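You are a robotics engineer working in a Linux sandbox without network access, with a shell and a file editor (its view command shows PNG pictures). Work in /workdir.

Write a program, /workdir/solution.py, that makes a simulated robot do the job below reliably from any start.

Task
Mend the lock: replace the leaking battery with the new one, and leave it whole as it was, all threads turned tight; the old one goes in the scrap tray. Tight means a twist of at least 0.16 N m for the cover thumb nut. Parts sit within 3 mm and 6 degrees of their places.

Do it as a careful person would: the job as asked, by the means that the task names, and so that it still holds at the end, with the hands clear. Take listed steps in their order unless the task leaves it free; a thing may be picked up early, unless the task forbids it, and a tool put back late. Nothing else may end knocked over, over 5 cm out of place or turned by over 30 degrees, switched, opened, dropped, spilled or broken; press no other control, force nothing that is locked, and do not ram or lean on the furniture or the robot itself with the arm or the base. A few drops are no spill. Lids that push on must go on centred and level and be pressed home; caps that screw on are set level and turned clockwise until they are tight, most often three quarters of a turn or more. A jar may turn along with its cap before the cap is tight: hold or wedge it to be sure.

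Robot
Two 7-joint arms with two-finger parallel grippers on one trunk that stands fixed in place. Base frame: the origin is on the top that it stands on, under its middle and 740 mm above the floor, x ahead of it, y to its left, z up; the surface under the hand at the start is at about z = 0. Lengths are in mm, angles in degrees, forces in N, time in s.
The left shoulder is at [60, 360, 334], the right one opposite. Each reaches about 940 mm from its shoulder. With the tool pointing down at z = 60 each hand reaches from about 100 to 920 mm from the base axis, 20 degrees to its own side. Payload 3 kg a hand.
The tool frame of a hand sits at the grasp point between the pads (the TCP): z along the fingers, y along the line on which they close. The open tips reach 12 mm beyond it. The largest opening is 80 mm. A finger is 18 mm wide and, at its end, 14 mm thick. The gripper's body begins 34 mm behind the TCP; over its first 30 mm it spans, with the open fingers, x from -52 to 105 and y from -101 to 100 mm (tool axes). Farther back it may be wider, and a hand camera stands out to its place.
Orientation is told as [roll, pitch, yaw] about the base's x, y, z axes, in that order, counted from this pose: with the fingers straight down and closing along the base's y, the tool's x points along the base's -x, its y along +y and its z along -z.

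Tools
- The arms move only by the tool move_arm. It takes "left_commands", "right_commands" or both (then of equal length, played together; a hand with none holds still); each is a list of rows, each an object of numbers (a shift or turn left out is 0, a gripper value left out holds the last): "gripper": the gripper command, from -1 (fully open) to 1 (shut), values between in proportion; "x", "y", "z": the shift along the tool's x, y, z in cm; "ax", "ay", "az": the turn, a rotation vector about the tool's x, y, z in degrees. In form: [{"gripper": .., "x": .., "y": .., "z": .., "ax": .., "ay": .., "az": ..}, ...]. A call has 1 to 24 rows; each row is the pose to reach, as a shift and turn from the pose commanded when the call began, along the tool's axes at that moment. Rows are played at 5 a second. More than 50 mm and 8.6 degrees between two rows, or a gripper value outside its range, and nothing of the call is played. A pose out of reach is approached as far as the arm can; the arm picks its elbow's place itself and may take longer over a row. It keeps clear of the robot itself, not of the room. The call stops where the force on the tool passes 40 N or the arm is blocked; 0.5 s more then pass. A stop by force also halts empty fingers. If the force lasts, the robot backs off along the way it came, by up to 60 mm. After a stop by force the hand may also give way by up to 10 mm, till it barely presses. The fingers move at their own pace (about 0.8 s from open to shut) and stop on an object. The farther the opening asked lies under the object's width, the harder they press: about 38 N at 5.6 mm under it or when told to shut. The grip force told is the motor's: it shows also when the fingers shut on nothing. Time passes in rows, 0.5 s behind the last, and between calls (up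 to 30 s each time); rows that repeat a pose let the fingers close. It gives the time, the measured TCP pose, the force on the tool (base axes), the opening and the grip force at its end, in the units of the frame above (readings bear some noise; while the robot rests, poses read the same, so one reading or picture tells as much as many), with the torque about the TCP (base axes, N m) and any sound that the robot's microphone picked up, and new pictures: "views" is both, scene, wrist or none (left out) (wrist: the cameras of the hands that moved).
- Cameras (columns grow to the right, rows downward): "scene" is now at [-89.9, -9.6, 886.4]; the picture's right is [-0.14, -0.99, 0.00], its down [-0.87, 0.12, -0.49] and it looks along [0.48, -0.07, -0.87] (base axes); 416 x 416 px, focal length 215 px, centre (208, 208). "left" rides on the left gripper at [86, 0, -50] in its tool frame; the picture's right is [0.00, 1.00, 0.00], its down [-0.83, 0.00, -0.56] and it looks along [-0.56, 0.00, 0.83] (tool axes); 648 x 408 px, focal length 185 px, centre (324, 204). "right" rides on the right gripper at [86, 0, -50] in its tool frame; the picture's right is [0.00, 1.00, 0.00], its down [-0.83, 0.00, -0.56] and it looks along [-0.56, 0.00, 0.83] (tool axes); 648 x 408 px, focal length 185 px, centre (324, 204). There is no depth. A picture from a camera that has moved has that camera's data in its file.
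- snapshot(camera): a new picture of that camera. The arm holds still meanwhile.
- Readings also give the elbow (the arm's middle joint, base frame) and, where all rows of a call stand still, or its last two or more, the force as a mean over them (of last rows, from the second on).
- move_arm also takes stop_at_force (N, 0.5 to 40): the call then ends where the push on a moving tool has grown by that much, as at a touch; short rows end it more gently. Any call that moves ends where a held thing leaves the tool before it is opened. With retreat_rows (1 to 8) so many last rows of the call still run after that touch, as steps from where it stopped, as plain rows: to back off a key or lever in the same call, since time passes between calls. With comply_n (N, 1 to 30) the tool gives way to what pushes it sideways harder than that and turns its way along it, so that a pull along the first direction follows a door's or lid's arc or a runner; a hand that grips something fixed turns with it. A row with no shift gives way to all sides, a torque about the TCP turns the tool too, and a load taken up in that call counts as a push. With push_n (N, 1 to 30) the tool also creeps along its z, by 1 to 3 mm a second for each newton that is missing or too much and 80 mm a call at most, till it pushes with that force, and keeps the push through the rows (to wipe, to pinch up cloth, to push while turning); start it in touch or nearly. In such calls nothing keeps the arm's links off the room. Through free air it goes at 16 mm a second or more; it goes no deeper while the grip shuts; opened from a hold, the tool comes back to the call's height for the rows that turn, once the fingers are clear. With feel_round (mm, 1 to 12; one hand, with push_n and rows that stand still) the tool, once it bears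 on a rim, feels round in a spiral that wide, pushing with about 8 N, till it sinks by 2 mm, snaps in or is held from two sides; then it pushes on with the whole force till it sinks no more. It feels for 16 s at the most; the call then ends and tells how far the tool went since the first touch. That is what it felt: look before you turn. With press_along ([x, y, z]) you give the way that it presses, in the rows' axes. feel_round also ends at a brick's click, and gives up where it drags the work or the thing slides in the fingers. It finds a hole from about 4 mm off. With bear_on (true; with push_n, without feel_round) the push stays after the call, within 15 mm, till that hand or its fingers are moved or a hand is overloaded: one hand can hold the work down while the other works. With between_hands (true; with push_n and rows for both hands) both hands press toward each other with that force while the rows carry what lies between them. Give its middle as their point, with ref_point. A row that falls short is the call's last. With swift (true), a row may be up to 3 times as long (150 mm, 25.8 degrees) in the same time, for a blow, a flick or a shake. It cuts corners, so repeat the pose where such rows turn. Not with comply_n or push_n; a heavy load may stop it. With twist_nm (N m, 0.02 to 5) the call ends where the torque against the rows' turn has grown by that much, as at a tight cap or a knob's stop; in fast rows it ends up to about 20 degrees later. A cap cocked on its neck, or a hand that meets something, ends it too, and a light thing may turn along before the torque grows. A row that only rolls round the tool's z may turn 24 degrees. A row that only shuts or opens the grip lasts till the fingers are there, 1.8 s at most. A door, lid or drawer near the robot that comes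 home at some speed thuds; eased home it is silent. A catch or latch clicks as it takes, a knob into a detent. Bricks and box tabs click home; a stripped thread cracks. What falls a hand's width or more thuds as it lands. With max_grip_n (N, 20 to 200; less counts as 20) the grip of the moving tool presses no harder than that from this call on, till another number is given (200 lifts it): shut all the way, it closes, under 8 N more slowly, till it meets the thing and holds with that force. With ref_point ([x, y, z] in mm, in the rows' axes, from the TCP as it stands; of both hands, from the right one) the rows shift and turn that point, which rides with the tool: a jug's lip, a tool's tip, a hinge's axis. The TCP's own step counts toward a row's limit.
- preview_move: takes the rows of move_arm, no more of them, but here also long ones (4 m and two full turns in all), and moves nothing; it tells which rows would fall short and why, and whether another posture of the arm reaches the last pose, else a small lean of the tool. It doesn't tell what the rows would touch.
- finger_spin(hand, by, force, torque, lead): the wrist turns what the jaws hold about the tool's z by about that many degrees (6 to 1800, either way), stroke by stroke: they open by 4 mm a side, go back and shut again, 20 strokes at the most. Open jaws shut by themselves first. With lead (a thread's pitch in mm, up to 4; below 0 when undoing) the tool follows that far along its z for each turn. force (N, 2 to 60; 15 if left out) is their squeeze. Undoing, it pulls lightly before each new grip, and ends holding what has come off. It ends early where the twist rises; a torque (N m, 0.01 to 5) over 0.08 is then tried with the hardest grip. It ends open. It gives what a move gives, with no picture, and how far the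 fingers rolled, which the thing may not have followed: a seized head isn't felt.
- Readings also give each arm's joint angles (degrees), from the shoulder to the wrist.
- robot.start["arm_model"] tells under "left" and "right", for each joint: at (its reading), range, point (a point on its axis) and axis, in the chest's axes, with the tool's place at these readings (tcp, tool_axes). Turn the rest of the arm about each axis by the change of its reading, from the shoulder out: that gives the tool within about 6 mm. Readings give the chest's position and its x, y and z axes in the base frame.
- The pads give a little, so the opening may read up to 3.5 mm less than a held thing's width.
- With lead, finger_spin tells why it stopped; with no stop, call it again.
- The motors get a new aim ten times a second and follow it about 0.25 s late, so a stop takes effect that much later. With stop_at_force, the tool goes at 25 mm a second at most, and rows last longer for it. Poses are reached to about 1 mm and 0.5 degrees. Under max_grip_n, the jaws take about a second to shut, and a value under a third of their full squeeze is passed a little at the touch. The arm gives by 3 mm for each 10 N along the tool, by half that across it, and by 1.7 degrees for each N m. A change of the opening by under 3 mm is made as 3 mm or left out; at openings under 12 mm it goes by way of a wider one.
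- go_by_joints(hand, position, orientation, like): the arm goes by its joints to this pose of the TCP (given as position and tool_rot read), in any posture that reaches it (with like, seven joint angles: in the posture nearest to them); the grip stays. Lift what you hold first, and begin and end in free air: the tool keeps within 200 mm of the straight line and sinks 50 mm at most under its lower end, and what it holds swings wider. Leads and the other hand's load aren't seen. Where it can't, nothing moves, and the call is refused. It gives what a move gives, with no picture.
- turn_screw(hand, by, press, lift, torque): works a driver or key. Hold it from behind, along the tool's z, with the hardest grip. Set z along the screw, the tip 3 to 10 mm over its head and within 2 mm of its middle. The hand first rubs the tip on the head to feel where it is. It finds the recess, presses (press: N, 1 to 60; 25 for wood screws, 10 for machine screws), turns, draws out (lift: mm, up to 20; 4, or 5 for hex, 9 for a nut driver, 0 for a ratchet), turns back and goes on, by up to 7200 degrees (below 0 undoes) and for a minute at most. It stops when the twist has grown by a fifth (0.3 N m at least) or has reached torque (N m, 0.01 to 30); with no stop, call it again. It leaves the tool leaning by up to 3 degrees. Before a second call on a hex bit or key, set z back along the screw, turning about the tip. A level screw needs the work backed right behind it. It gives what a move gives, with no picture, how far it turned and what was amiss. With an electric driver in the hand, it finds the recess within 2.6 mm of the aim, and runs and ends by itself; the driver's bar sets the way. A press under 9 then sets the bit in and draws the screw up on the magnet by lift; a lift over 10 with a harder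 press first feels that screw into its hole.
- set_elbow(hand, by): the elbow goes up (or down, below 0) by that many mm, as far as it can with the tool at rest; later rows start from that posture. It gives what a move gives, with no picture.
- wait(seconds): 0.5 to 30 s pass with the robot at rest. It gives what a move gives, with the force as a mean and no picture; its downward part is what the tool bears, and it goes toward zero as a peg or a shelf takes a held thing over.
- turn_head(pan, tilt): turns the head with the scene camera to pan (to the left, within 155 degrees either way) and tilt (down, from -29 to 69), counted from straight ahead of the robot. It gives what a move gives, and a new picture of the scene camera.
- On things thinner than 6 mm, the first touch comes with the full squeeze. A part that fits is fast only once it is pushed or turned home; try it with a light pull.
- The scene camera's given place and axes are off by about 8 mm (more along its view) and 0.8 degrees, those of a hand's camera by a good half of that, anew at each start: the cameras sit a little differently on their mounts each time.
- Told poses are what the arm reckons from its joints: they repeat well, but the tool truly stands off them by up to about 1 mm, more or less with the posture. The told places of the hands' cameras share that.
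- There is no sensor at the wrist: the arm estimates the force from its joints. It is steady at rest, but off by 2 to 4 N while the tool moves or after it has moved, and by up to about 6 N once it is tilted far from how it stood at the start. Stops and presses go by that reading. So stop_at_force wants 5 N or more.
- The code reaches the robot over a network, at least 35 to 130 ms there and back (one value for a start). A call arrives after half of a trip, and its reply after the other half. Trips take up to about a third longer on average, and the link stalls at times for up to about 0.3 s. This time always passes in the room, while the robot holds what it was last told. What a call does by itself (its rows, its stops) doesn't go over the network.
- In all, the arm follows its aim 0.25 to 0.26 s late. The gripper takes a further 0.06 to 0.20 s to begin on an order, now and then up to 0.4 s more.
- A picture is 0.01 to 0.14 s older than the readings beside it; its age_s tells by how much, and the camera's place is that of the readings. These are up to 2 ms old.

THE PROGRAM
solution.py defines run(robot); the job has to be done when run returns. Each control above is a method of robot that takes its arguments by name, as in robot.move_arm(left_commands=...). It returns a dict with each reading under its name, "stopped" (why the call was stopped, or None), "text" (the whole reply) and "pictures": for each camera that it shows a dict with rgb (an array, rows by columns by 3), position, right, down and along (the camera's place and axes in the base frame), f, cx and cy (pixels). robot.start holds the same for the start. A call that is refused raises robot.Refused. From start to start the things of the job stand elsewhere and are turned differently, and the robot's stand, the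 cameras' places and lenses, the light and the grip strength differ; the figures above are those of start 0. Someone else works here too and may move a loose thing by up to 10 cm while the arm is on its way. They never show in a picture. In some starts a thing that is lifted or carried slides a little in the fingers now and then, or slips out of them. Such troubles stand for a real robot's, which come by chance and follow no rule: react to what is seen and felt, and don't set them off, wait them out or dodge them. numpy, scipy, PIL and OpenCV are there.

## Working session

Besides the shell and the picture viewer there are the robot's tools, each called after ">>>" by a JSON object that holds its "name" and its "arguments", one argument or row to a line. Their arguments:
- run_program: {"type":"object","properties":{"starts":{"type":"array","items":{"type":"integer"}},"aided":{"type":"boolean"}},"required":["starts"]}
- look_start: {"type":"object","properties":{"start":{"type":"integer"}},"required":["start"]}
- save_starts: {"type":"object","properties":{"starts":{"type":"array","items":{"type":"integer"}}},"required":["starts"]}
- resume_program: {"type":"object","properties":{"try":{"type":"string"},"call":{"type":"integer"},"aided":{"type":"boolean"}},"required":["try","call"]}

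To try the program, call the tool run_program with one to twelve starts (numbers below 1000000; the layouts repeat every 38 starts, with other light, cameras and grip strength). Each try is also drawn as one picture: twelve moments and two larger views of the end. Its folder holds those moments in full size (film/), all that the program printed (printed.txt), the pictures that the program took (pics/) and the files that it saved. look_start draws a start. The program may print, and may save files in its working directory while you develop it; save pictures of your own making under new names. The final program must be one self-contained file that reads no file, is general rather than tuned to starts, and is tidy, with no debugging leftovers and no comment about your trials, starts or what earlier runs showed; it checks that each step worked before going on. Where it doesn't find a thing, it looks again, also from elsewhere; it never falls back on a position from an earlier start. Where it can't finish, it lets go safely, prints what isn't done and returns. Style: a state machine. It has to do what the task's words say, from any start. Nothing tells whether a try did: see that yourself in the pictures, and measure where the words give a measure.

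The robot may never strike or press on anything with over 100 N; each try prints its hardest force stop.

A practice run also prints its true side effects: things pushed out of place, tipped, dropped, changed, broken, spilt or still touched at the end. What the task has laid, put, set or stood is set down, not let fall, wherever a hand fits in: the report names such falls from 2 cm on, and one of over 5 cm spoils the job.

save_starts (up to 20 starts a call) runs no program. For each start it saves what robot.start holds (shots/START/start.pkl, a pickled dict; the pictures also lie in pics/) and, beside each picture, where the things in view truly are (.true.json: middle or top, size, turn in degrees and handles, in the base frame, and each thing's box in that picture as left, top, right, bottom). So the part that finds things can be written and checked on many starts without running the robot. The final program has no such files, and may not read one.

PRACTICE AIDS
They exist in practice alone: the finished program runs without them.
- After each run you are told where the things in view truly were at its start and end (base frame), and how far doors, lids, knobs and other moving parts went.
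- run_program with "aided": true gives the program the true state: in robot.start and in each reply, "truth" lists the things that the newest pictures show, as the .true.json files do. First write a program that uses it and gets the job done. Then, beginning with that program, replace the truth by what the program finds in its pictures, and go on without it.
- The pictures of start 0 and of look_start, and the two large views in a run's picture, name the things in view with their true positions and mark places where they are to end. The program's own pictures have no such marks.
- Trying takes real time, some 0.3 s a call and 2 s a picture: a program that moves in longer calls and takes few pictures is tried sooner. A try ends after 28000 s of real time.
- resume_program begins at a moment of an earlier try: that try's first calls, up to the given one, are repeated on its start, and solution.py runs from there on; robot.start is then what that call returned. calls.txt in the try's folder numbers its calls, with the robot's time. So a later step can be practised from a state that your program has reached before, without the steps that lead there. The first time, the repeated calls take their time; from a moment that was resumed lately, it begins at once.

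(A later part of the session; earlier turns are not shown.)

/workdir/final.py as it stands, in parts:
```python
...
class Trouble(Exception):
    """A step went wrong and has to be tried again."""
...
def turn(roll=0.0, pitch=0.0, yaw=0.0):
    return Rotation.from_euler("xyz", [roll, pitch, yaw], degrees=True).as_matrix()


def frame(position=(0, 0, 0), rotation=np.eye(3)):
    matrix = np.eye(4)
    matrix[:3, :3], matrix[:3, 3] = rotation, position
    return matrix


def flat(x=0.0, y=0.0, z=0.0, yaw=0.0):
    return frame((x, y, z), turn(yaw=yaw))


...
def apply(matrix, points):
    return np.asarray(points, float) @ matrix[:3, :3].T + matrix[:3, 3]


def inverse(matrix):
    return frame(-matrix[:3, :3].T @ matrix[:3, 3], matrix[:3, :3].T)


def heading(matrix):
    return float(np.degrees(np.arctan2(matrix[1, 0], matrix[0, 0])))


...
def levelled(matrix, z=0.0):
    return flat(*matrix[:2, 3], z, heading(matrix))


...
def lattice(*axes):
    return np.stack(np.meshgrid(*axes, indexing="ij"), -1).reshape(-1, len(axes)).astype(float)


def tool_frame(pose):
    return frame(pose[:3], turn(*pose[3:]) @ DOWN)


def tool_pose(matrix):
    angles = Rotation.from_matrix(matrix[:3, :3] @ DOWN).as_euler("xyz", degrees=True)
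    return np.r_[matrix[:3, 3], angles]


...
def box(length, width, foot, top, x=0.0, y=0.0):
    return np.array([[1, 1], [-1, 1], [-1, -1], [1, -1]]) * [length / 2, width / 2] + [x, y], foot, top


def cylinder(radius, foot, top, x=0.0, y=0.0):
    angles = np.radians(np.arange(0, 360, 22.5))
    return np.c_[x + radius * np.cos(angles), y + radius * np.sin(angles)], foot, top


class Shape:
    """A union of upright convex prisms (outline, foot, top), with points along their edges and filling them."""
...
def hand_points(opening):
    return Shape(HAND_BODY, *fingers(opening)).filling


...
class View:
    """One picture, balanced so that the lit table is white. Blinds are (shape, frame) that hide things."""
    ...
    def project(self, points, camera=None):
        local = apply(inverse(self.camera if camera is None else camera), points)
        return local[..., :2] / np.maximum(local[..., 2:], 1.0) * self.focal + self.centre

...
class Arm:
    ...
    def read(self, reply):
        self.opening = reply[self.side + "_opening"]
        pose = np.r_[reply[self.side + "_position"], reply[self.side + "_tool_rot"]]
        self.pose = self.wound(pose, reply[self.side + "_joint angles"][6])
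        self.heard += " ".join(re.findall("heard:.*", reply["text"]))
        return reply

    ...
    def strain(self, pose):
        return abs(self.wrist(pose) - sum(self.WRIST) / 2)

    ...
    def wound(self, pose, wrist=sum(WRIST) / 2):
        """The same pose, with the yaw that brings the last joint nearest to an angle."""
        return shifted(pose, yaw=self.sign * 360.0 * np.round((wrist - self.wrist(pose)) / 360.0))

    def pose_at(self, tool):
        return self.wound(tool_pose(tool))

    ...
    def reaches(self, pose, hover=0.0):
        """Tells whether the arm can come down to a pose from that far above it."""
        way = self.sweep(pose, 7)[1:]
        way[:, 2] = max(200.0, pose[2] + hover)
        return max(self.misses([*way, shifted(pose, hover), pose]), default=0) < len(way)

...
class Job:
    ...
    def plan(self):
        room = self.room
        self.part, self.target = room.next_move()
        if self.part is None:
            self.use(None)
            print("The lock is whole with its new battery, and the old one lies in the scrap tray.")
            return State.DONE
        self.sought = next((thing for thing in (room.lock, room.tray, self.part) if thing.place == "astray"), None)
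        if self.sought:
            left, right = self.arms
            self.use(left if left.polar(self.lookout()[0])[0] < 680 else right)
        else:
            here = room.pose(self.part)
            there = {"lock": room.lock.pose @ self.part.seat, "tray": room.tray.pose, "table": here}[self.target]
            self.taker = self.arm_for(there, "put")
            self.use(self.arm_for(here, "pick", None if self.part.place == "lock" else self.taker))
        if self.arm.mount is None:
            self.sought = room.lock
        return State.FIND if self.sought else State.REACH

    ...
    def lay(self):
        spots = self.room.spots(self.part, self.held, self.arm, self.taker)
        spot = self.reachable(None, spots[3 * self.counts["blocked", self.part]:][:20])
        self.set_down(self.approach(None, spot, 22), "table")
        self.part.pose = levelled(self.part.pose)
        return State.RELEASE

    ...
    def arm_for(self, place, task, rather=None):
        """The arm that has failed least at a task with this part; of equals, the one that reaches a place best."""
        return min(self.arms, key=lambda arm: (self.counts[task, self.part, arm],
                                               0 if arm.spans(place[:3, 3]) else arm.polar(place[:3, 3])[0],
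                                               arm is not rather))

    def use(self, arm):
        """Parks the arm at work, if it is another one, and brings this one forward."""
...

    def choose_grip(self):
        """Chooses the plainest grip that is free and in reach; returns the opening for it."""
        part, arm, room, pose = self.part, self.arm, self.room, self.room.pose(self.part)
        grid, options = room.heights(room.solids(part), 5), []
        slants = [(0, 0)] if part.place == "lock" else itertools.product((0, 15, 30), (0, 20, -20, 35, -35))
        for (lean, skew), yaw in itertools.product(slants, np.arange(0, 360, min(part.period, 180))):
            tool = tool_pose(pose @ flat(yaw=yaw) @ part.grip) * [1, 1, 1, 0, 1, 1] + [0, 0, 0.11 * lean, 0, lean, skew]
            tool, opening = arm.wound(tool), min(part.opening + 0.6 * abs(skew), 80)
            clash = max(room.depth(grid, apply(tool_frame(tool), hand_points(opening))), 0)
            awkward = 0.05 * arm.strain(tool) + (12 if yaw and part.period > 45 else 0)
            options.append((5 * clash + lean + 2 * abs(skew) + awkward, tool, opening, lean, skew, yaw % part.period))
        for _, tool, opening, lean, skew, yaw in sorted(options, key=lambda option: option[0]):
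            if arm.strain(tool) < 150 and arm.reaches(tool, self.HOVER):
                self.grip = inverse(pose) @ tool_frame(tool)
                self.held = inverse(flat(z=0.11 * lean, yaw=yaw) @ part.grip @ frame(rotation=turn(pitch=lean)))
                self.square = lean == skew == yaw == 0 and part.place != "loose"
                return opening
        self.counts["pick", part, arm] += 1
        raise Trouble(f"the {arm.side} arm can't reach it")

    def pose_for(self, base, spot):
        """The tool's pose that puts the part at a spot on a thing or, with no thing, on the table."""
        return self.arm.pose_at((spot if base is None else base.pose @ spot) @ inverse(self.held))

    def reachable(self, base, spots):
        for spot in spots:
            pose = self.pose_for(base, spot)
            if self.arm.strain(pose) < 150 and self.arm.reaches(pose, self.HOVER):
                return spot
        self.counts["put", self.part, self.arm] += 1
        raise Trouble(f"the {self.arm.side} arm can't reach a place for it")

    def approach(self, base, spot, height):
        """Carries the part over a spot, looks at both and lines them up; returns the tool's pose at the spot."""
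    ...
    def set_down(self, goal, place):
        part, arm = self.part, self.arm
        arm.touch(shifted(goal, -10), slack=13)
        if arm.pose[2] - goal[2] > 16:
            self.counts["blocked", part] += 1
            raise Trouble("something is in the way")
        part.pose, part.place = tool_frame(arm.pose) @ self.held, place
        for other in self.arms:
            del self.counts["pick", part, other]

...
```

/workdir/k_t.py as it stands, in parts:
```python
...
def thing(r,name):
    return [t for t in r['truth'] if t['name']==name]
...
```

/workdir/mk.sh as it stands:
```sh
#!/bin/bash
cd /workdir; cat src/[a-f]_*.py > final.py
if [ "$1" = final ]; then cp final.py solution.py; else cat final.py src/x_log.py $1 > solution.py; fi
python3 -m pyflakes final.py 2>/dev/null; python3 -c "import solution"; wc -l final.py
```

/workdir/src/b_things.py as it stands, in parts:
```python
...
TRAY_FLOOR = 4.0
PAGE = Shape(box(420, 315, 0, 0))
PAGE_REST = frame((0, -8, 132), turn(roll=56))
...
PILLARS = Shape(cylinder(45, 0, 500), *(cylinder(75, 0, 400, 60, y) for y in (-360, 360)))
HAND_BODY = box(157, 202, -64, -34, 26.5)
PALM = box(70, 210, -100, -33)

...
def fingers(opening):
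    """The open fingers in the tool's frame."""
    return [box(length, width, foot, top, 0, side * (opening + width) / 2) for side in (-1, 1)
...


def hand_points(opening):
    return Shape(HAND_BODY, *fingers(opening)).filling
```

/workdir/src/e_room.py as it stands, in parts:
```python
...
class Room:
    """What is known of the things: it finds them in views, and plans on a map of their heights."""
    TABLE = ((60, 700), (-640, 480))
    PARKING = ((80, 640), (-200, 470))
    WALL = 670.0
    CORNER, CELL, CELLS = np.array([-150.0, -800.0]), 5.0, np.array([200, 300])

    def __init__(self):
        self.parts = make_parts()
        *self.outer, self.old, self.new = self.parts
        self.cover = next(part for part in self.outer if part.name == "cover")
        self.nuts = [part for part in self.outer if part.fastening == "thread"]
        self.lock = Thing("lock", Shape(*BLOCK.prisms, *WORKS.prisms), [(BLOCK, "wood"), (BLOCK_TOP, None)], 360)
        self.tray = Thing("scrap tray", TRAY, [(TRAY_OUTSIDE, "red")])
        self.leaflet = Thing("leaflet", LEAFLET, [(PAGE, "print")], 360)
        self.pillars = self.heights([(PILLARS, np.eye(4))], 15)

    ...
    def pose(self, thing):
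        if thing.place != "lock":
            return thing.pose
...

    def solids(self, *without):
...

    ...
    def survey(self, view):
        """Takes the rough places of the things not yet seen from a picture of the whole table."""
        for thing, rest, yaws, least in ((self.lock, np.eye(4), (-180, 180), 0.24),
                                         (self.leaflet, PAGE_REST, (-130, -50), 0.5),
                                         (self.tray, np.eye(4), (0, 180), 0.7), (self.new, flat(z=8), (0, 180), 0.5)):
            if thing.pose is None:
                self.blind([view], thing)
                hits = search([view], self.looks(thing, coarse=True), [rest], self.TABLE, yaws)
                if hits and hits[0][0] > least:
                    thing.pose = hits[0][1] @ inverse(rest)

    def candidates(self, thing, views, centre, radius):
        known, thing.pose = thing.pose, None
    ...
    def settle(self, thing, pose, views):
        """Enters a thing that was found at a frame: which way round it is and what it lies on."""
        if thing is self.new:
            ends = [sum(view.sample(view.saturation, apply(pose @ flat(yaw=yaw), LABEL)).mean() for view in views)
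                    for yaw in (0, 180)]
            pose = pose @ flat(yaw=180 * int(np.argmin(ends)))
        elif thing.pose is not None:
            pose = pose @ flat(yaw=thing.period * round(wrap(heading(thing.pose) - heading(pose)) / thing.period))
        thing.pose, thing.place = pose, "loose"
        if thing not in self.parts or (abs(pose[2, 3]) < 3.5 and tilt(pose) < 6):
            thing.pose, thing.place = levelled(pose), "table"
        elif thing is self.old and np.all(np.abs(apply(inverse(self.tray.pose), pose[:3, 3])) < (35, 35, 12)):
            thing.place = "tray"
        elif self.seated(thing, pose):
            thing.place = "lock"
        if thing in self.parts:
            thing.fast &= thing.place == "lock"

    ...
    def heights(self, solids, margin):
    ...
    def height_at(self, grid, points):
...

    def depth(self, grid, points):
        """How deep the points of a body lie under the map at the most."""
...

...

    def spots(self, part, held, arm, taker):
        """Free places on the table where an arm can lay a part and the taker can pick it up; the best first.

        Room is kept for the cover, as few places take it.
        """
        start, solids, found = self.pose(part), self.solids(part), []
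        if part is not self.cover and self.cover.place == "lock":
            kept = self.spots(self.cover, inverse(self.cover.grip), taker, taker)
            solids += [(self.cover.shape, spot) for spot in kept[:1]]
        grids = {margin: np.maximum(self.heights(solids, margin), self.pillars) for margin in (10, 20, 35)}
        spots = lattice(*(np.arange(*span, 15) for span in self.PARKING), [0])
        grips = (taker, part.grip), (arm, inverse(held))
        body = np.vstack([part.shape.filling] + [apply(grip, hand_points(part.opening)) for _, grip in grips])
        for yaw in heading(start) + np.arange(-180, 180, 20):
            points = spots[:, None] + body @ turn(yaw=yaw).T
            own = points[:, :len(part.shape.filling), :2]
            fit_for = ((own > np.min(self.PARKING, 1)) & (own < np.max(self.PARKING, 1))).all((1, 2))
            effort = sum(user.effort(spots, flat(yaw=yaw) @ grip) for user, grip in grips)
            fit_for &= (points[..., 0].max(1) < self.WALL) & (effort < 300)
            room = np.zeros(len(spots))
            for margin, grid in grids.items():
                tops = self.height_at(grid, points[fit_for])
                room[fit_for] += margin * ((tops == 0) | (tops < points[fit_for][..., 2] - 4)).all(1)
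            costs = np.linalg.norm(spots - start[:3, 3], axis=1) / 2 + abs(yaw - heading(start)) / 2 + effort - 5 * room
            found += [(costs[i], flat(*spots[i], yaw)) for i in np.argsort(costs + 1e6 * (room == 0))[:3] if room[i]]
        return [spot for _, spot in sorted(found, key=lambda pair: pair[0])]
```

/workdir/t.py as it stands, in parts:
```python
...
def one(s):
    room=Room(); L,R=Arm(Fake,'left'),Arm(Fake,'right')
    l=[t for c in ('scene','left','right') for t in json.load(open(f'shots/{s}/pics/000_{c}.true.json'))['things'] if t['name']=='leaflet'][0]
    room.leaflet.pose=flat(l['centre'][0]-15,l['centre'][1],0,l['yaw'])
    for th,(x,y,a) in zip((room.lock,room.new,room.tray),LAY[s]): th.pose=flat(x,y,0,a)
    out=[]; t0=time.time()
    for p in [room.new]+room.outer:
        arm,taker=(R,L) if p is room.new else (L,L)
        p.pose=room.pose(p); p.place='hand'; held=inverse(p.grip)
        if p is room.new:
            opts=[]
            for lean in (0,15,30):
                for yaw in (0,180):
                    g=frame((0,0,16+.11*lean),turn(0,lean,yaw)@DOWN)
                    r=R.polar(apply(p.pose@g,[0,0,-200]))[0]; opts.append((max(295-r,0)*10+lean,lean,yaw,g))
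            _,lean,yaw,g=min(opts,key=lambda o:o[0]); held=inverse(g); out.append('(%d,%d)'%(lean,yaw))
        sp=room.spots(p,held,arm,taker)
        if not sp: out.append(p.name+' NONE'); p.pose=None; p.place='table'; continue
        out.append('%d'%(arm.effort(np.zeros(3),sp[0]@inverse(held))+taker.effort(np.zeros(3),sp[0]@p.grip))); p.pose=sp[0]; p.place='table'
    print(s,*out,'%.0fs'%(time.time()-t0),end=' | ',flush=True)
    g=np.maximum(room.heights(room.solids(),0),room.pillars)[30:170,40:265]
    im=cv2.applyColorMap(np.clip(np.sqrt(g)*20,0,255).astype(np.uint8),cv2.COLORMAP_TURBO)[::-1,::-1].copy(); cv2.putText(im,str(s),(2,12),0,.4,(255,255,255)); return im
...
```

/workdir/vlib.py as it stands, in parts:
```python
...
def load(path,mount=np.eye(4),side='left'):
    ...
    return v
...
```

>>> {"name": "run_program", "arguments": {
  "starts": [0]
}}

```text
start 0: the program ran to its end; ended at 12 s after 7 calls; force stops 0; side effects: none; picture: runs/017_start0/film.png
truly, at the start (base frame, mm): door lock middle [356.0, -110.0, 48.0], turned -103.0 degrees; new battery middle [264.0, -368.0, 17.0], turned -15.0 degrees; lock cover middle [356.0, -110.0, 55.0], turned -103.0 degrees; door lever middle [401.0, -147.0, 95.0], turned -103.0 degrees; lock scrap top [338.0, 192.0, 4.0], turned -77.0 degrees; leaflet middle [605.0, -238.0, 133.0], turned -97.0 degrees; parts board middle [265.0, -415.0, 4.0], turned -110.0 degrees; scrap tray middle [338.0, 192.0, 15.0], turned -77.0 degrees
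truly, at the end (base frame, mm): door lock middle [356.0, -110.0, 48.0], turned -103.0 degrees; new battery middle [264.0, -368.0, 17.0], turned -15.0 degrees; lock cover middle [356.0, -110.0, 55.0], turned -103.0 degrees; cover thumb nut middle [382.0, 3.0, 80.0], turned -103.0 degrees; door lever middle [401.0, -147.0, 95.0], turned -103.0 degrees; lock scrap top [338.0, 192.0, 4.0], turned -77.0 degrees; scrap tray middle [338.0, 192.0, 15.0], turned -77.0 degrees; leaflet middle [605.0, -238.0, 133.0], turned -97.0 degrees; parts board middle [265.0, -415.0, 4.0], turned -110.0 degrees
right [329.6, -90.2, 290.0] [0.3, -55.9, 89.9]
left [354.5, 110.0, 290.1] [0.1, 0.0, -0.1]
left [330.5, 129.9, 289.9] [0.1, -0.1, -89.9]
left [330.8, 130.0, 290.0] [0.0, 0.2, 90.1]
```

```bash
cd /workdir && cat > t2.py <<'E'
exec(open('final.py').read())
import pickle,glob
ims=[]
for k in range(3):
    p,pos,rot=pickle.load(open(glob.glob(f'runs/017_start0/**/h{k}.pkl',recursive=True)[0],'rb'))
    v=View(p); T=tool_frame(np.r_[pos,rot]); S=2.5
    im=cv2.resize(np.asarray(p['rgb'])[...,::-1].copy(),None,fx=S,fy=S,interpolation=cv2.INTER_CUBIC)
    im=(255*(im/255.)**.6).astype(np.uint8)
    for z in (0,-20,-34,-50,-64):
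        for a in range(-60,121,20) if k==0 else range(-100,101,20):
            q=[a,0,z] if k==0 else [0 if k==1 else 100,a,z]
            u=(v.project(apply(T,q))+.5)*S; cv2.circle(im,tuple(u.astype(int)),2,(0,0,255) if a else (0,255,0),-1)
    c=((v.project(apply(T,[25*(k==0),0,-45]))+.5)*S).astype(int); print(c)
    ims.append(cv2.copyMakeBorder(im,300,300,300,300,0)[c[1]+100:c[1]+500,c[0]+20:c[0]+580])
cv2.imwrite('v/a.png',np.hstack(ims))
E
python3 t2.py
```

```text
[809 649]
[807 639]
[807 639]
```

View /workdir/v/a.png

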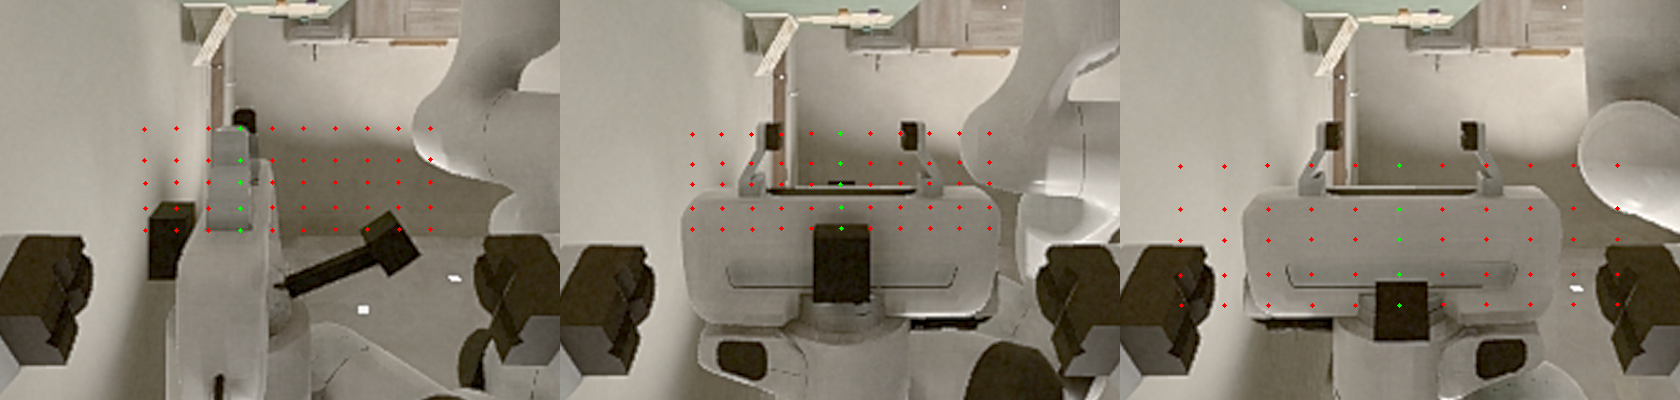

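```bash
cd /workdir && python3 - <<'E'
p='src/b_things.py'; s=open(p).read()
s=s.replace("HAND_BODY = box(157, 202, -64, -34, 26.5)\n","HAND = [box(44, 204, -50, -34), box(64, 208, -110, -50, -3), box(26, 40, -92, -47, -41), box(94, 36, -100, -49, 67)]\n")
s=s.replace("Shape(HAND_BODY, *fingers(opening))","Shape(*HAND, *fingers(opening))")
s=s.replace("PAGE = Shape","BOARD = Shape(cylinder(125, 0, 8))\nPAGE = Shape")
open(p,'w').write(s)
p='src/e_room.py'; s=open(p).read()
s=s.replace("PARKING = ((80, 640), (-200, 470))","PARKING = ((80, 640), (-560, 470))")
s=s.replace("start, solids, found = self.pose(part), self.solids(part), []","start, solids, found = self.pose(part), self.solids(part) + self.board, []")
s=s.replace("        self.pillars =","        self.board = []\n        self.pillars =")
s=s.replace("""        spots = lattice(*(np.arange(*span, 15) for span in self.PARKING), [0])
        grips""","""        spots = lattice(*(np.arange(*span, 15) for span in self.PARKING), [0])
        spots = spots[self.height_at(grids[10], spots) == 0]
        grips""")
s=s.replace("""            points = spots[:, None] + body @ turn(yaw=yaw).T
            own = points[:, :len(part.shape.filling), :2]
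            fit_for = ((own > np.min(self.PARKING, 1)) & (own < np.max(self.PARKING, 1))).all((1, 2))
            effort = sum(user.effort(spots, flat(yaw=yaw) @ grip) for user, grip in grips)
            fit_for &= (points[..., 0].max(1) < self.WALL) & (effort < 300)
            room = np.zeros(len(spots))
            for margin, grid in grids.items():
                tops = self.height_at(grid, points[fit_for])
                room[fit_for] += margin * ((tops == 0) | (tops < points[fit_for][..., 2] - 4)).all(1)
            costs = np.linalg.norm(spots - start[:3, 3], axis=1) / 2 + abs(yaw - heading(start)) / 2 + effort - 5 * room
            found += [(costs[i], flat(*spots[i], yaw)) for i in np.argsort(costs + 1e6 * (room == 0))[:3] if room[i]]
""","""            effort = sum(user.effort(spots, flat(yaw=yaw) @ grip) for user, grip in grips)
            places, effort = spots[effort < 300], effort[effort < 300]
            points = places[:, None] + body @ turn(yaw=yaw).T
            own, room = points[:, :len(part.shape.filling), :2], np.zeros(len(places))
            free = ((own > np.min(self.PARKING, 1)) & (own < np.max(self.PARKING, 1))).all((1, 2))
            free &= (points[..., 0] < self.WALL).all(1)
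            for margin, grid in grids.items():
                tops = self.height_at(grid, points[free])
                free[free] = ((tops == 0) | (tops < points[free][..., 2] - 4)).all(1)
                room += margin * free
            costs = np.linalg.norm(places - start[:3, 3], axis=1) / 4 + abs(yaw - heading(start)) / 2 + effort - 5 * room
            costs -= 0.5 * places[:, 1] * (arm is taker) * arm.sign
            found += [(costs[i], flat(*places[i], yaw)) for i in np.argsort(costs + 1e6 * (room == 0))[:3] if room[i]]
""")
open(p,'w').write(s)
s=open('t.py').read()
s=s.replace("for p in [room.new]+room.outer:","room.board=[(BOARD,room.new.pose)]\n    for p in room.outer+[room.new]:")
open('t.py','w').write(s)
E
./mk.sh && OMP_NUM_THREADS=1 OPENBLAS_NUM_THREADS=1 timeout 570 python3 t.py
```

```text
1256 final.py
1 0 0 0 0 0 0 (30,0) 292 6s | 0 0 0 0 0 0 0 (30,0) 0 8s | 2 0 0 0 0 0 0 (30,0) 160 7s | 3 0 0 0 0 0 0 (15,180) 0 7s | 4 0 0 0 0 0 0 (30,0) 205 6s | 5 0 0 0 0 0 0 (30,180) 205 6s | 7 0 0 0 0 0 0 (30,180) 0 5s | 6 0 25 0 0 0 0 (15,180) 0 7s | 8 0 0 0 0 0 0 (15,180) 0 7s | 9 0 0 0 0 0 0 (30,0) 226 8s | 10 0 0 0 0 0 0 (30,0) new battery NONE 4s | 11 0 0 0 0 0 0 (30,180) 0 8s | 12 0 0 0 0 93 21 (30,0) 9 5s | 14 0 0 0 0 0 0 (30,180) 239 4s | 13 0 0 0 0 0 0 (30,0) 0 7s | 15 0 0 0 0 0 0 (30,0) 0 5s | 17 0 0 0 0 0 0 (30,0) 124 5s | 16 0 0 0 0 0 0 (30,0) 0 8s | 19 0 0 0 0 0 0 (30,0) 19 6s | 18 0 0 0 0 0 0 (30,180) 0 7s | 21 0 52 0 0 0 0 (15,180) 277 4s | 20 0 0 0 0 0 0 (30,0) 100 6s | 22 0 0 0 0 0 0 (30,0) 254 3s | 23 0 0 0 52 0 0 (15,180) 256 4s | 24 0 0 0 0 0 0 (30,0) 18 5s | 25 0 0 0 0 0 105 (30,180) 0 6s | 26 0 0 0 0 0 0 (15,180) 0 7s | 27 0 0 0 0 0 0 (30,0) 6 6s | 28 0 0 0 0 0 0 (30,180) new battery NONE 6s | 29 0 0 52 0 0 0 (30,0) 3 6s | 30 0 0 0 0 0 0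 (30,180) 198 7s | 31 0 0 0 0 0 0 (30,0) new battery NONE 6s | 32 0 0 0 0 0 0 (15,180) 8 7s | 33 0 4 0 0 0 0 (15,180) 0 9s | 34 0 0 0 0 0 0 (30,0) 42 6s | 35 52 0 0 0 0 0 (15,180) 275 6s | 36 0 0 0 0 0 0 (30,0) 90 9s | 37 0 0 0 0 0 0 (30,0) 100 8s | 
```

View /workdir/v/a.png

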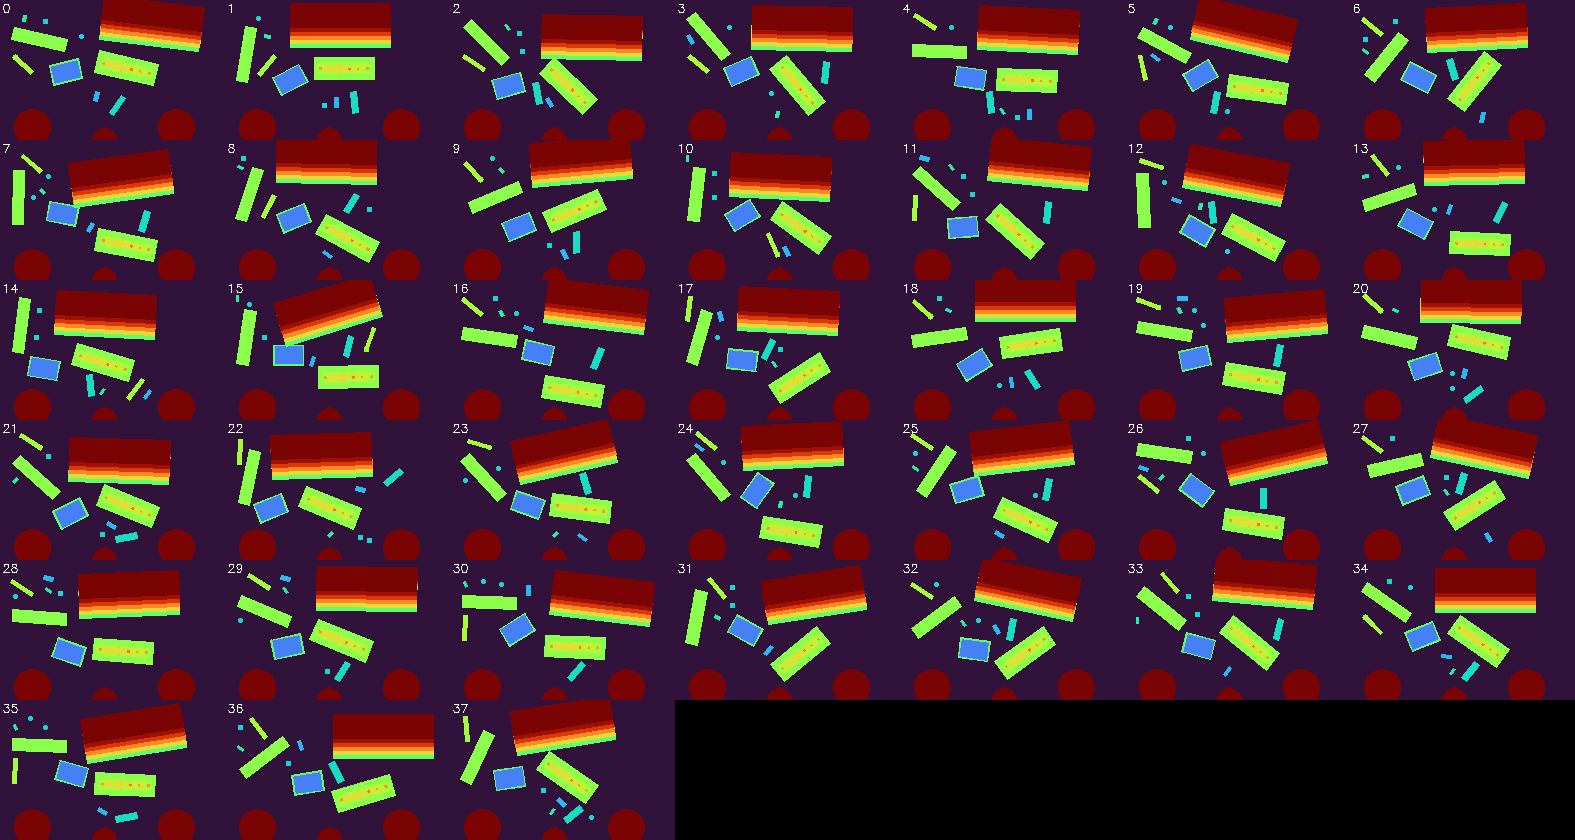

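```bash
cd /workdir && python3 - <<'E'
p='src/e_room.py'; s=open(p).read()
i=s.index("    def spots(self")
s=s[:i]+'''    def spots(self, part, layer, taker):
        """Free places on the table where a part can be laid and picked up again, each by an (arm, grip); best first.

        Room is kept for the cover, as few places take it.
        """
        start, solids, found = self.pose(part), self.solids(part) + self.shunned, []
        if part is not self.cover and self.cover.place == "lock":
            kept = self.spots(self.cover, *[(taker[0], self.cover.grip)] * 2)
            solids += [(self.cover.shape, spot) for spot in kept[:1]]
        grids = {margin: np.maximum(self.heights(solids, margin), self.pillars) for margin in (10, 20, 35)}
        spots = lattice(*(np.arange(*span, 15) for span in self.PARKING), [0])
        spots = spots[self.height_at(grids[10], spots) == 0]
        body = np.vstack([part.shape.filling] + [apply(grip, hand_points(part.opening)) for _, grip in (layer, taker)])
        for yaw in np.arange(-180, 180, 20):
            turned = flat(yaw=heading(start) + yaw)
            effort = sum(arm.effort(spots, turned @ grip) for arm, grip in (layer, taker))
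            places, effort = spots[effort < 250], effort[effort < 250]
            points = places[:, None] + apply(turned, body)
            own, room = points[:, :len(part.shape.filling), :2], np.zeros(len(places))
            free = ((own > np.min(self.PARKING, 1)) & (own < np.max(self.PARKING, 1))).all((1, 2))
            free &= (points[..., 0] < self.WALL).all(1)
            for margin, grid in grids.items():
                tops = self.height_at(grid, points[free])
                free[free] = ((tops == 0) | (tops < points[free][..., 2] - 4)).all(1)
                room += margin * free
            aside = places[:, 1] * (layer[0].sign + taker[0].sign)
            costs = (np.linalg.norm(places - start[:3, 3], axis=1) - aside) / 4 + abs(yaw) / 2 + effort - 5 * room
            found += [(costs[i], frame(places[i]) @ turned) for i in np.argsort(costs + 1e6 * (room == 0))[:3] if room[i]]
        return [spot for _, spot in sorted(found, key=lambda pair: pair[0])]
'''
s=s.replace("        self.board = []\n","        self.shunned = []           # (shape, frame) where nothing is to be laid\n")
s=s.replace('''            pose = pose @ flat(yaw=180 * int(np.argmin(ends)))
''','''            pose = pose @ flat(yaw=180 * int(np.argmin(ends)))
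''')
s=s.replace('''                    thing.pose = hits[0][1] @ inverse(rest)
''','''                    thing.pose = hits[0][1] @ inverse(rest)
                    self.shunned += [(BOARD, thing.pose)] * (thing is self.new)
''')
open(p,'w').write(s)

p='src/f_job.py'; s=open(p).read()
s=s.replace('''            here = room.pose(self.part)
            there = {"lock": room.lock.pose @ self.part.seat, "tray": room.tray.pose, "table": here}[self.target]
            self.taker = self.arm_for(there, "put")
            self.use(self.arm_for(here, "pick", None if self.part.place == "lock" else self.taker))
''','''            self.taker = self.arm_for(room.tray.pose if self.target == "tray" else room.lock.pose @ self.part.seat, "put")
            self.use(self.arm_for(room.pose(self.part), "pick", self.taker))
''')
s=s.replace('''        spots = self.room.spots(self.part, self.held, self.arm, self.taker)
        spot = self.reachable(None, spots[3 * self.counts["blocked", self.part]:][:20])
        self.set_down(self.approach(None, spot, 22), "table")
        self.part.pose = levelled(self.part.pose)
''','''        part, layer = self.part, (self.arm, inverse(self.held))
        for taker in (self.taker, self.arm):
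            grip = next((grip for grip in (flat(yaw=180) @ part.grip,) if not self.suits(taker, part.grip)), part.grip)
            spots = self.room.spots(part, layer, (taker, grip))
            if spots:
                break
            self.counts["put", part, taker] += 1
        self.set_down(self.approach(None, self.reachable(None, spots[:20]), 22), "table")
        part.pose = levelled(part.pose)
''')
s=s.replace("grip = next((grip for grip in (flat(yaw=180) @ part.grip,) if not self.suits(taker, part.grip)), part.grip)","grip = part.grip if self.suits(taker, part.grip) else flat(yaw=180) @ part.grip")
i=s.index("    def choose_grip"); j=s.index("    def pose_for")
s=s[:i]+'''    def suits(self, arm, grip):
        """Tells whether the wrist can turn the part, gripped so, the way that it has to end."""
        return (self.target == "tray" or self.part.fastening == "thread" or
                arm.strain(arm.pose_at(self.room.lock.pose @ self.part.seat @ grip)) < 140)

    def choose_grip(self):
        """Chooses the plainest grip that is free and in reach; returns the opening for it."""
        part, arm, room, pose = self.part, self.arm, self.room, self.room.pose(self.part)
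        grid, options, nut = room.heights(room.solids(part), 5), [], part.fastening == "thread"
        slants = [(0, 0)] if part.place == "lock" else itertools.product((0, 15, 30), (0, 20, -20, 35, -35))
        for (lean, skew), yaw in itertools.product(slants, range(0, 360, 45 if nut else 180)):
            tool = tool_pose(pose @ flat(yaw=yaw) @ part.grip) * [1, 1, 1, 0, 1, 1] + [0, 0, 0.11 * lean, 0, lean, skew]
            tool, opening = arm.wound(tool), min(part.opening + 0.6 * abs(skew), 80)
            grip = flat(z=0.11 * lean, yaw=0 if nut else yaw) @ part.grip @ frame(rotation=turn(pitch=lean))
            square = lean == skew == 0 and part.place != "loose" and self.suits(arm, grip)
            clash = max(room.depth(grid, apply(tool_frame(tool), hand_points(opening))), 0)
            awkward = 0.05 * arm.strain(tool) + 8 * (yaw and not nut) + 12 * (not square)
            options.append((5 * clash + lean + 2 * abs(skew) + awkward, tool, opening, grip, square))
        for _, tool, opening, grip, square in sorted(options, key=lambda option: option[0]):
            if arm.strain(tool) < 150 and arm.reaches(tool, self.HOVER):
                self.grip, self.held, self.square = inverse(pose) @ tool_frame(tool), inverse(grip), square
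                return opening
        self.counts["pick", part, arm] += 1
        room.shunned.append((part.shape, pose))
        raise Trouble(f"the {arm.side} arm can't reach it")

'''+s[j:]
s=s.replace('''            self.counts["blocked", part] += 1
''','''            self.room.shunned.append((part.shape, tool_frame(arm.pose) @ self.held))
''')
open(p,'w').write(s)
E
./mk.sh; python3 - <<'E'
exec(open('/workdir/final.py').read())
# lean sign: tool pose with pitch=lean vs grip@pitch
g=tool_frame([0,0,16,0,0,0]); print(np.round(tool_frame([0,0,16,0,15,0])[:3,:3],2)); print(np.round((g@frame(rotation=turn(pitch=15)))[:3,:3],2))
E
```

```text
1266 final.py
[[-0.97  0.   -0.26]
 [ 0.    1.    0.  ]
 [ 0.26  0.   -0.97]]
[[-0.97  0.   -0.26]
 [ 0.    1.    0.  ]
 [ 0.26  0.   -0.97]]
```

>>> {"name": "run_program", "arguments": {
  "starts": [0,7,14],
  "aided": true
}}

```text
start 0: the program ran to its end; ended at 581 s after 375 calls; force stops 7, the hardest at 52 N; side effects: none; picture: runs/018_start0/film.png
truly, at the start (base frame, mm): door lock middle [356.0, -110.0, 48.0], turned -103.0 degrees; new battery middle [264.0, -368.0, 17.0], turned -15.0 degrees; lock cover middle [356.0, -110.0, 55.0], turned -103.0 degrees; door lever middle [401.0, -147.0, 95.0], turned -103.0 degrees; lock scrap top [338.0, 192.0, 4.0], turned -77.0 degrees; leaflet middle [605.0, -238.0, 133.0], turned -97.0 degrees; parts board middle [265.0, -415.0, 4.0], turned -110.0 degrees; scrap tray middle [338.0, 192.0, 15.0], turned -77.0 degrees
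truly, at the end (base frame, mm): door lock middle [368.0, -112.0, 48.0], turned -108.0 degrees; new battery middle [403.0, 71.0, 30.0], turned 42.0 degrees; battery clamp middle [215.0, 40.0, 5.0], turned -103.0 degrees; lock cover middle [501.0, 326.0, 18.0], turned -103.0 degrees; cover thumb nut middle [590.0, 295.0, 7.0], turned -55.0 degrees; cover thumb nut middle [515.0, 128.0, 7.0], turned -126.0 degrees; thumb turn middle [606.0, 400.0, 11.0], turned 77.0 degrees; door lever middle [375.0, 407.0, 21.0], turned 137.0 degrees; leaking battery middle [337.0, 193.0, 13.0], turned -76.0 degrees; lock scrap top [338.0, 192.0, 4.0], turned -77.0 degrees; leaflet middle [605.0, -238.0, 133.0], turned -97.0 degrees
SEAT (new battery): the left arm stopped: stopped in row 1 (left hand): the force on the tool passed its limit at 45 N (the readings are from after the stop); the commanded pose is now the measured one
LAY (new battery): something is in the way
LAY (new battery): something is in the way
LAY (new battery): the left arm stopped: stopped in row 16 (left hand): the force on the tool passed its limit at 42 N (the readings are from after the stop); the commanded pose is now the measured one
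LAY (new battery): the left arm stopped: stopped in row 4 (left hand): the force on the tool passed its limit at 40 N (the readings are from after the stop); the commanded pose is now the measured one
LAY (new battery): the left arm stopped: stopped in row 3 (left hand): the force on the tool passed its limit at 40 N (the readings are from after the stop); the commanded pose is now the measured one
LAY (new battery): the left arm stopped: stopped in row 3 (left hand): the force on the tool passed its limit at 40 N (the readings are from after the stop); the commanded pose is now the measured one
LAY (new battery): the left arm stopped: stopped in row 3 (left hand): the force on the tool passed its limit at 44 N (the readings are from after the stop); the commanded pose is now the measured one
LAY (new battery): the left arm stopped: stopped in row 1 (left hand): the force on the tool passed its limit at 52 N (the readings are from after the stop); the commanded pose is now the measured one
The job is not done. The old battery is in the scrap tray, the new one is not in the lock. Not fitted or not fast: lever, thumb turn, far nut, near nut, cover, clamp.
t 581.4 calls 375 pics 68

start 7: the program ran to its end; ended at 904 s after 523 calls; force stops 0; side effects: none; picture: runs/018_start7/film.png
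truly, at the start (base frame, mm): door lock middle [172.0, -108.0, 48.0], turned -101.0 degrees; new battery middle [259.0, -384.0, 17.0], turned 164.0 degrees; lock cover middle [172.0, -108.0, 55.0], turned -101.0 degrees; door lever middle [218.0, -143.0, 95.0], turned -101.0 degrees; lock scrap top [329.0, 209.0, 4.0], turned -101.0 degrees; leaflet middle [531.0, -82.0, 133.0], turned -82.0 degrees; parts board middle [253.0, -422.0, 4.0], turned -70.0 degrees; scrap tray middle [329.0, 209.0, 15.0], turned -101.0 degrees
truly, at the end (base frame, mm): door lock middle [181.0, -103.0, 48.0], turned -104.0 degrees; new battery middle [345.0, 201.0, 29.0], turned -101.0 degrees; battery clamp middle [260.0, 69.0, 5.0], turned -121.0 degrees; lock cover middle [420.0, 412.0, 18.0], turned 6.0 degrees; cover thumb nut middle [516.0, 266.0, 7.0], turned -133.0 degrees; door lever middle [578.0, 349.0, 21.0], turned -41.0 degrees; leaking battery middle [334.0, 194.0, 13.0], turned -101.0 degrees; lock scrap top [346.0, 204.0, 4.0], turned -100.0 degrees
LAY (cover): it slipped out of the fingers
DISCARD (old battery): the scrap tray is not where it should be
RELEASE (old battery): the old battery is not where it should be
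GRASP (old battery): the fingers did not get it
GRASP (old battery): the fingers did not get it
REACH (old battery): the old battery is not where it should be
GRASP (old battery): the fingers did not get it
GRASP (old battery): the fingers did not get it
LAY (old battery): it slipped out of the fingers
DISCARD (old battery): something is in the way
The job is not done. The old battery is not in the scrap tray, the new one is not in the lock. Not fitted or not fast: lever, thumb turn, far nut, near nut, cover, clamp.
t 904.0 calls 523 pics 97

start 14: the program ran to its end; ended at 949 s after 551 calls; force stops 0; side effects: none; picture: runs/018_start14/film.png
truly, at the start (base frame, mm): door lock middle [285.0, 8.0, 48.0], turned -107.0 degrees; new battery middle [296.0, -342.0, 14.0], turned -134.0 degrees; lock cover middle [285.0, 8.0, 55.0], turned -107.0 degrees; door lever middle [327.0, -32.0, 95.0], turned -107.0 degrees; lock scrap top [255.0, 303.0, 4.0], turned -100.0 degrees; leaflet middle [547.0, -7.0, 133.0], turned -93.0 degrees; scrap tray middle [255.0, 303.0, 15.0], turned -100.0 degrees; parts board middle [250.0, -302.0, 4.0], turned -111.0 degrees
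truly, at the end (base frame, mm): door lock middle [288.0, 8.0, 48.0], turned -108.0 degrees; new battery middle [296.0, -342.0, 14.0], turned -134.0 degrees; battery clamp middle [545.0, 295.0, 5.0], turned -107.0 degrees; lock cover middle [461.0, 336.0, 18.0], turned -109.0 degrees; cover thumb nut middle [140.0, 11.0, 7.0], turned -59.0 degrees; thumb turn middle [108.0, -93.0, 11.0], turned -129.0 degrees; door lever middle [583.0, 389.0, 21.0], turned -49.0 degrees; leaking battery middle [415.0, -529.0, 9.0], turned -109.0 degrees; lock scrap top [255.0, 303.0, 4.0], turned -100.0 degrees
REACH (old battery): the old battery is not where it should be
GRASP (old battery): the fingers did not get it
GRASP (old battery): the fingers did not get it
RELEASE (old battery): the old battery is not where it should be
The job is not done. The old battery is not in the scrap tray, the new one is not in the lock. Not fitted or not fast: lever, thumb turn, far nut, near nut, cover, clamp.
t 949.4 calls 551 pics 119
```

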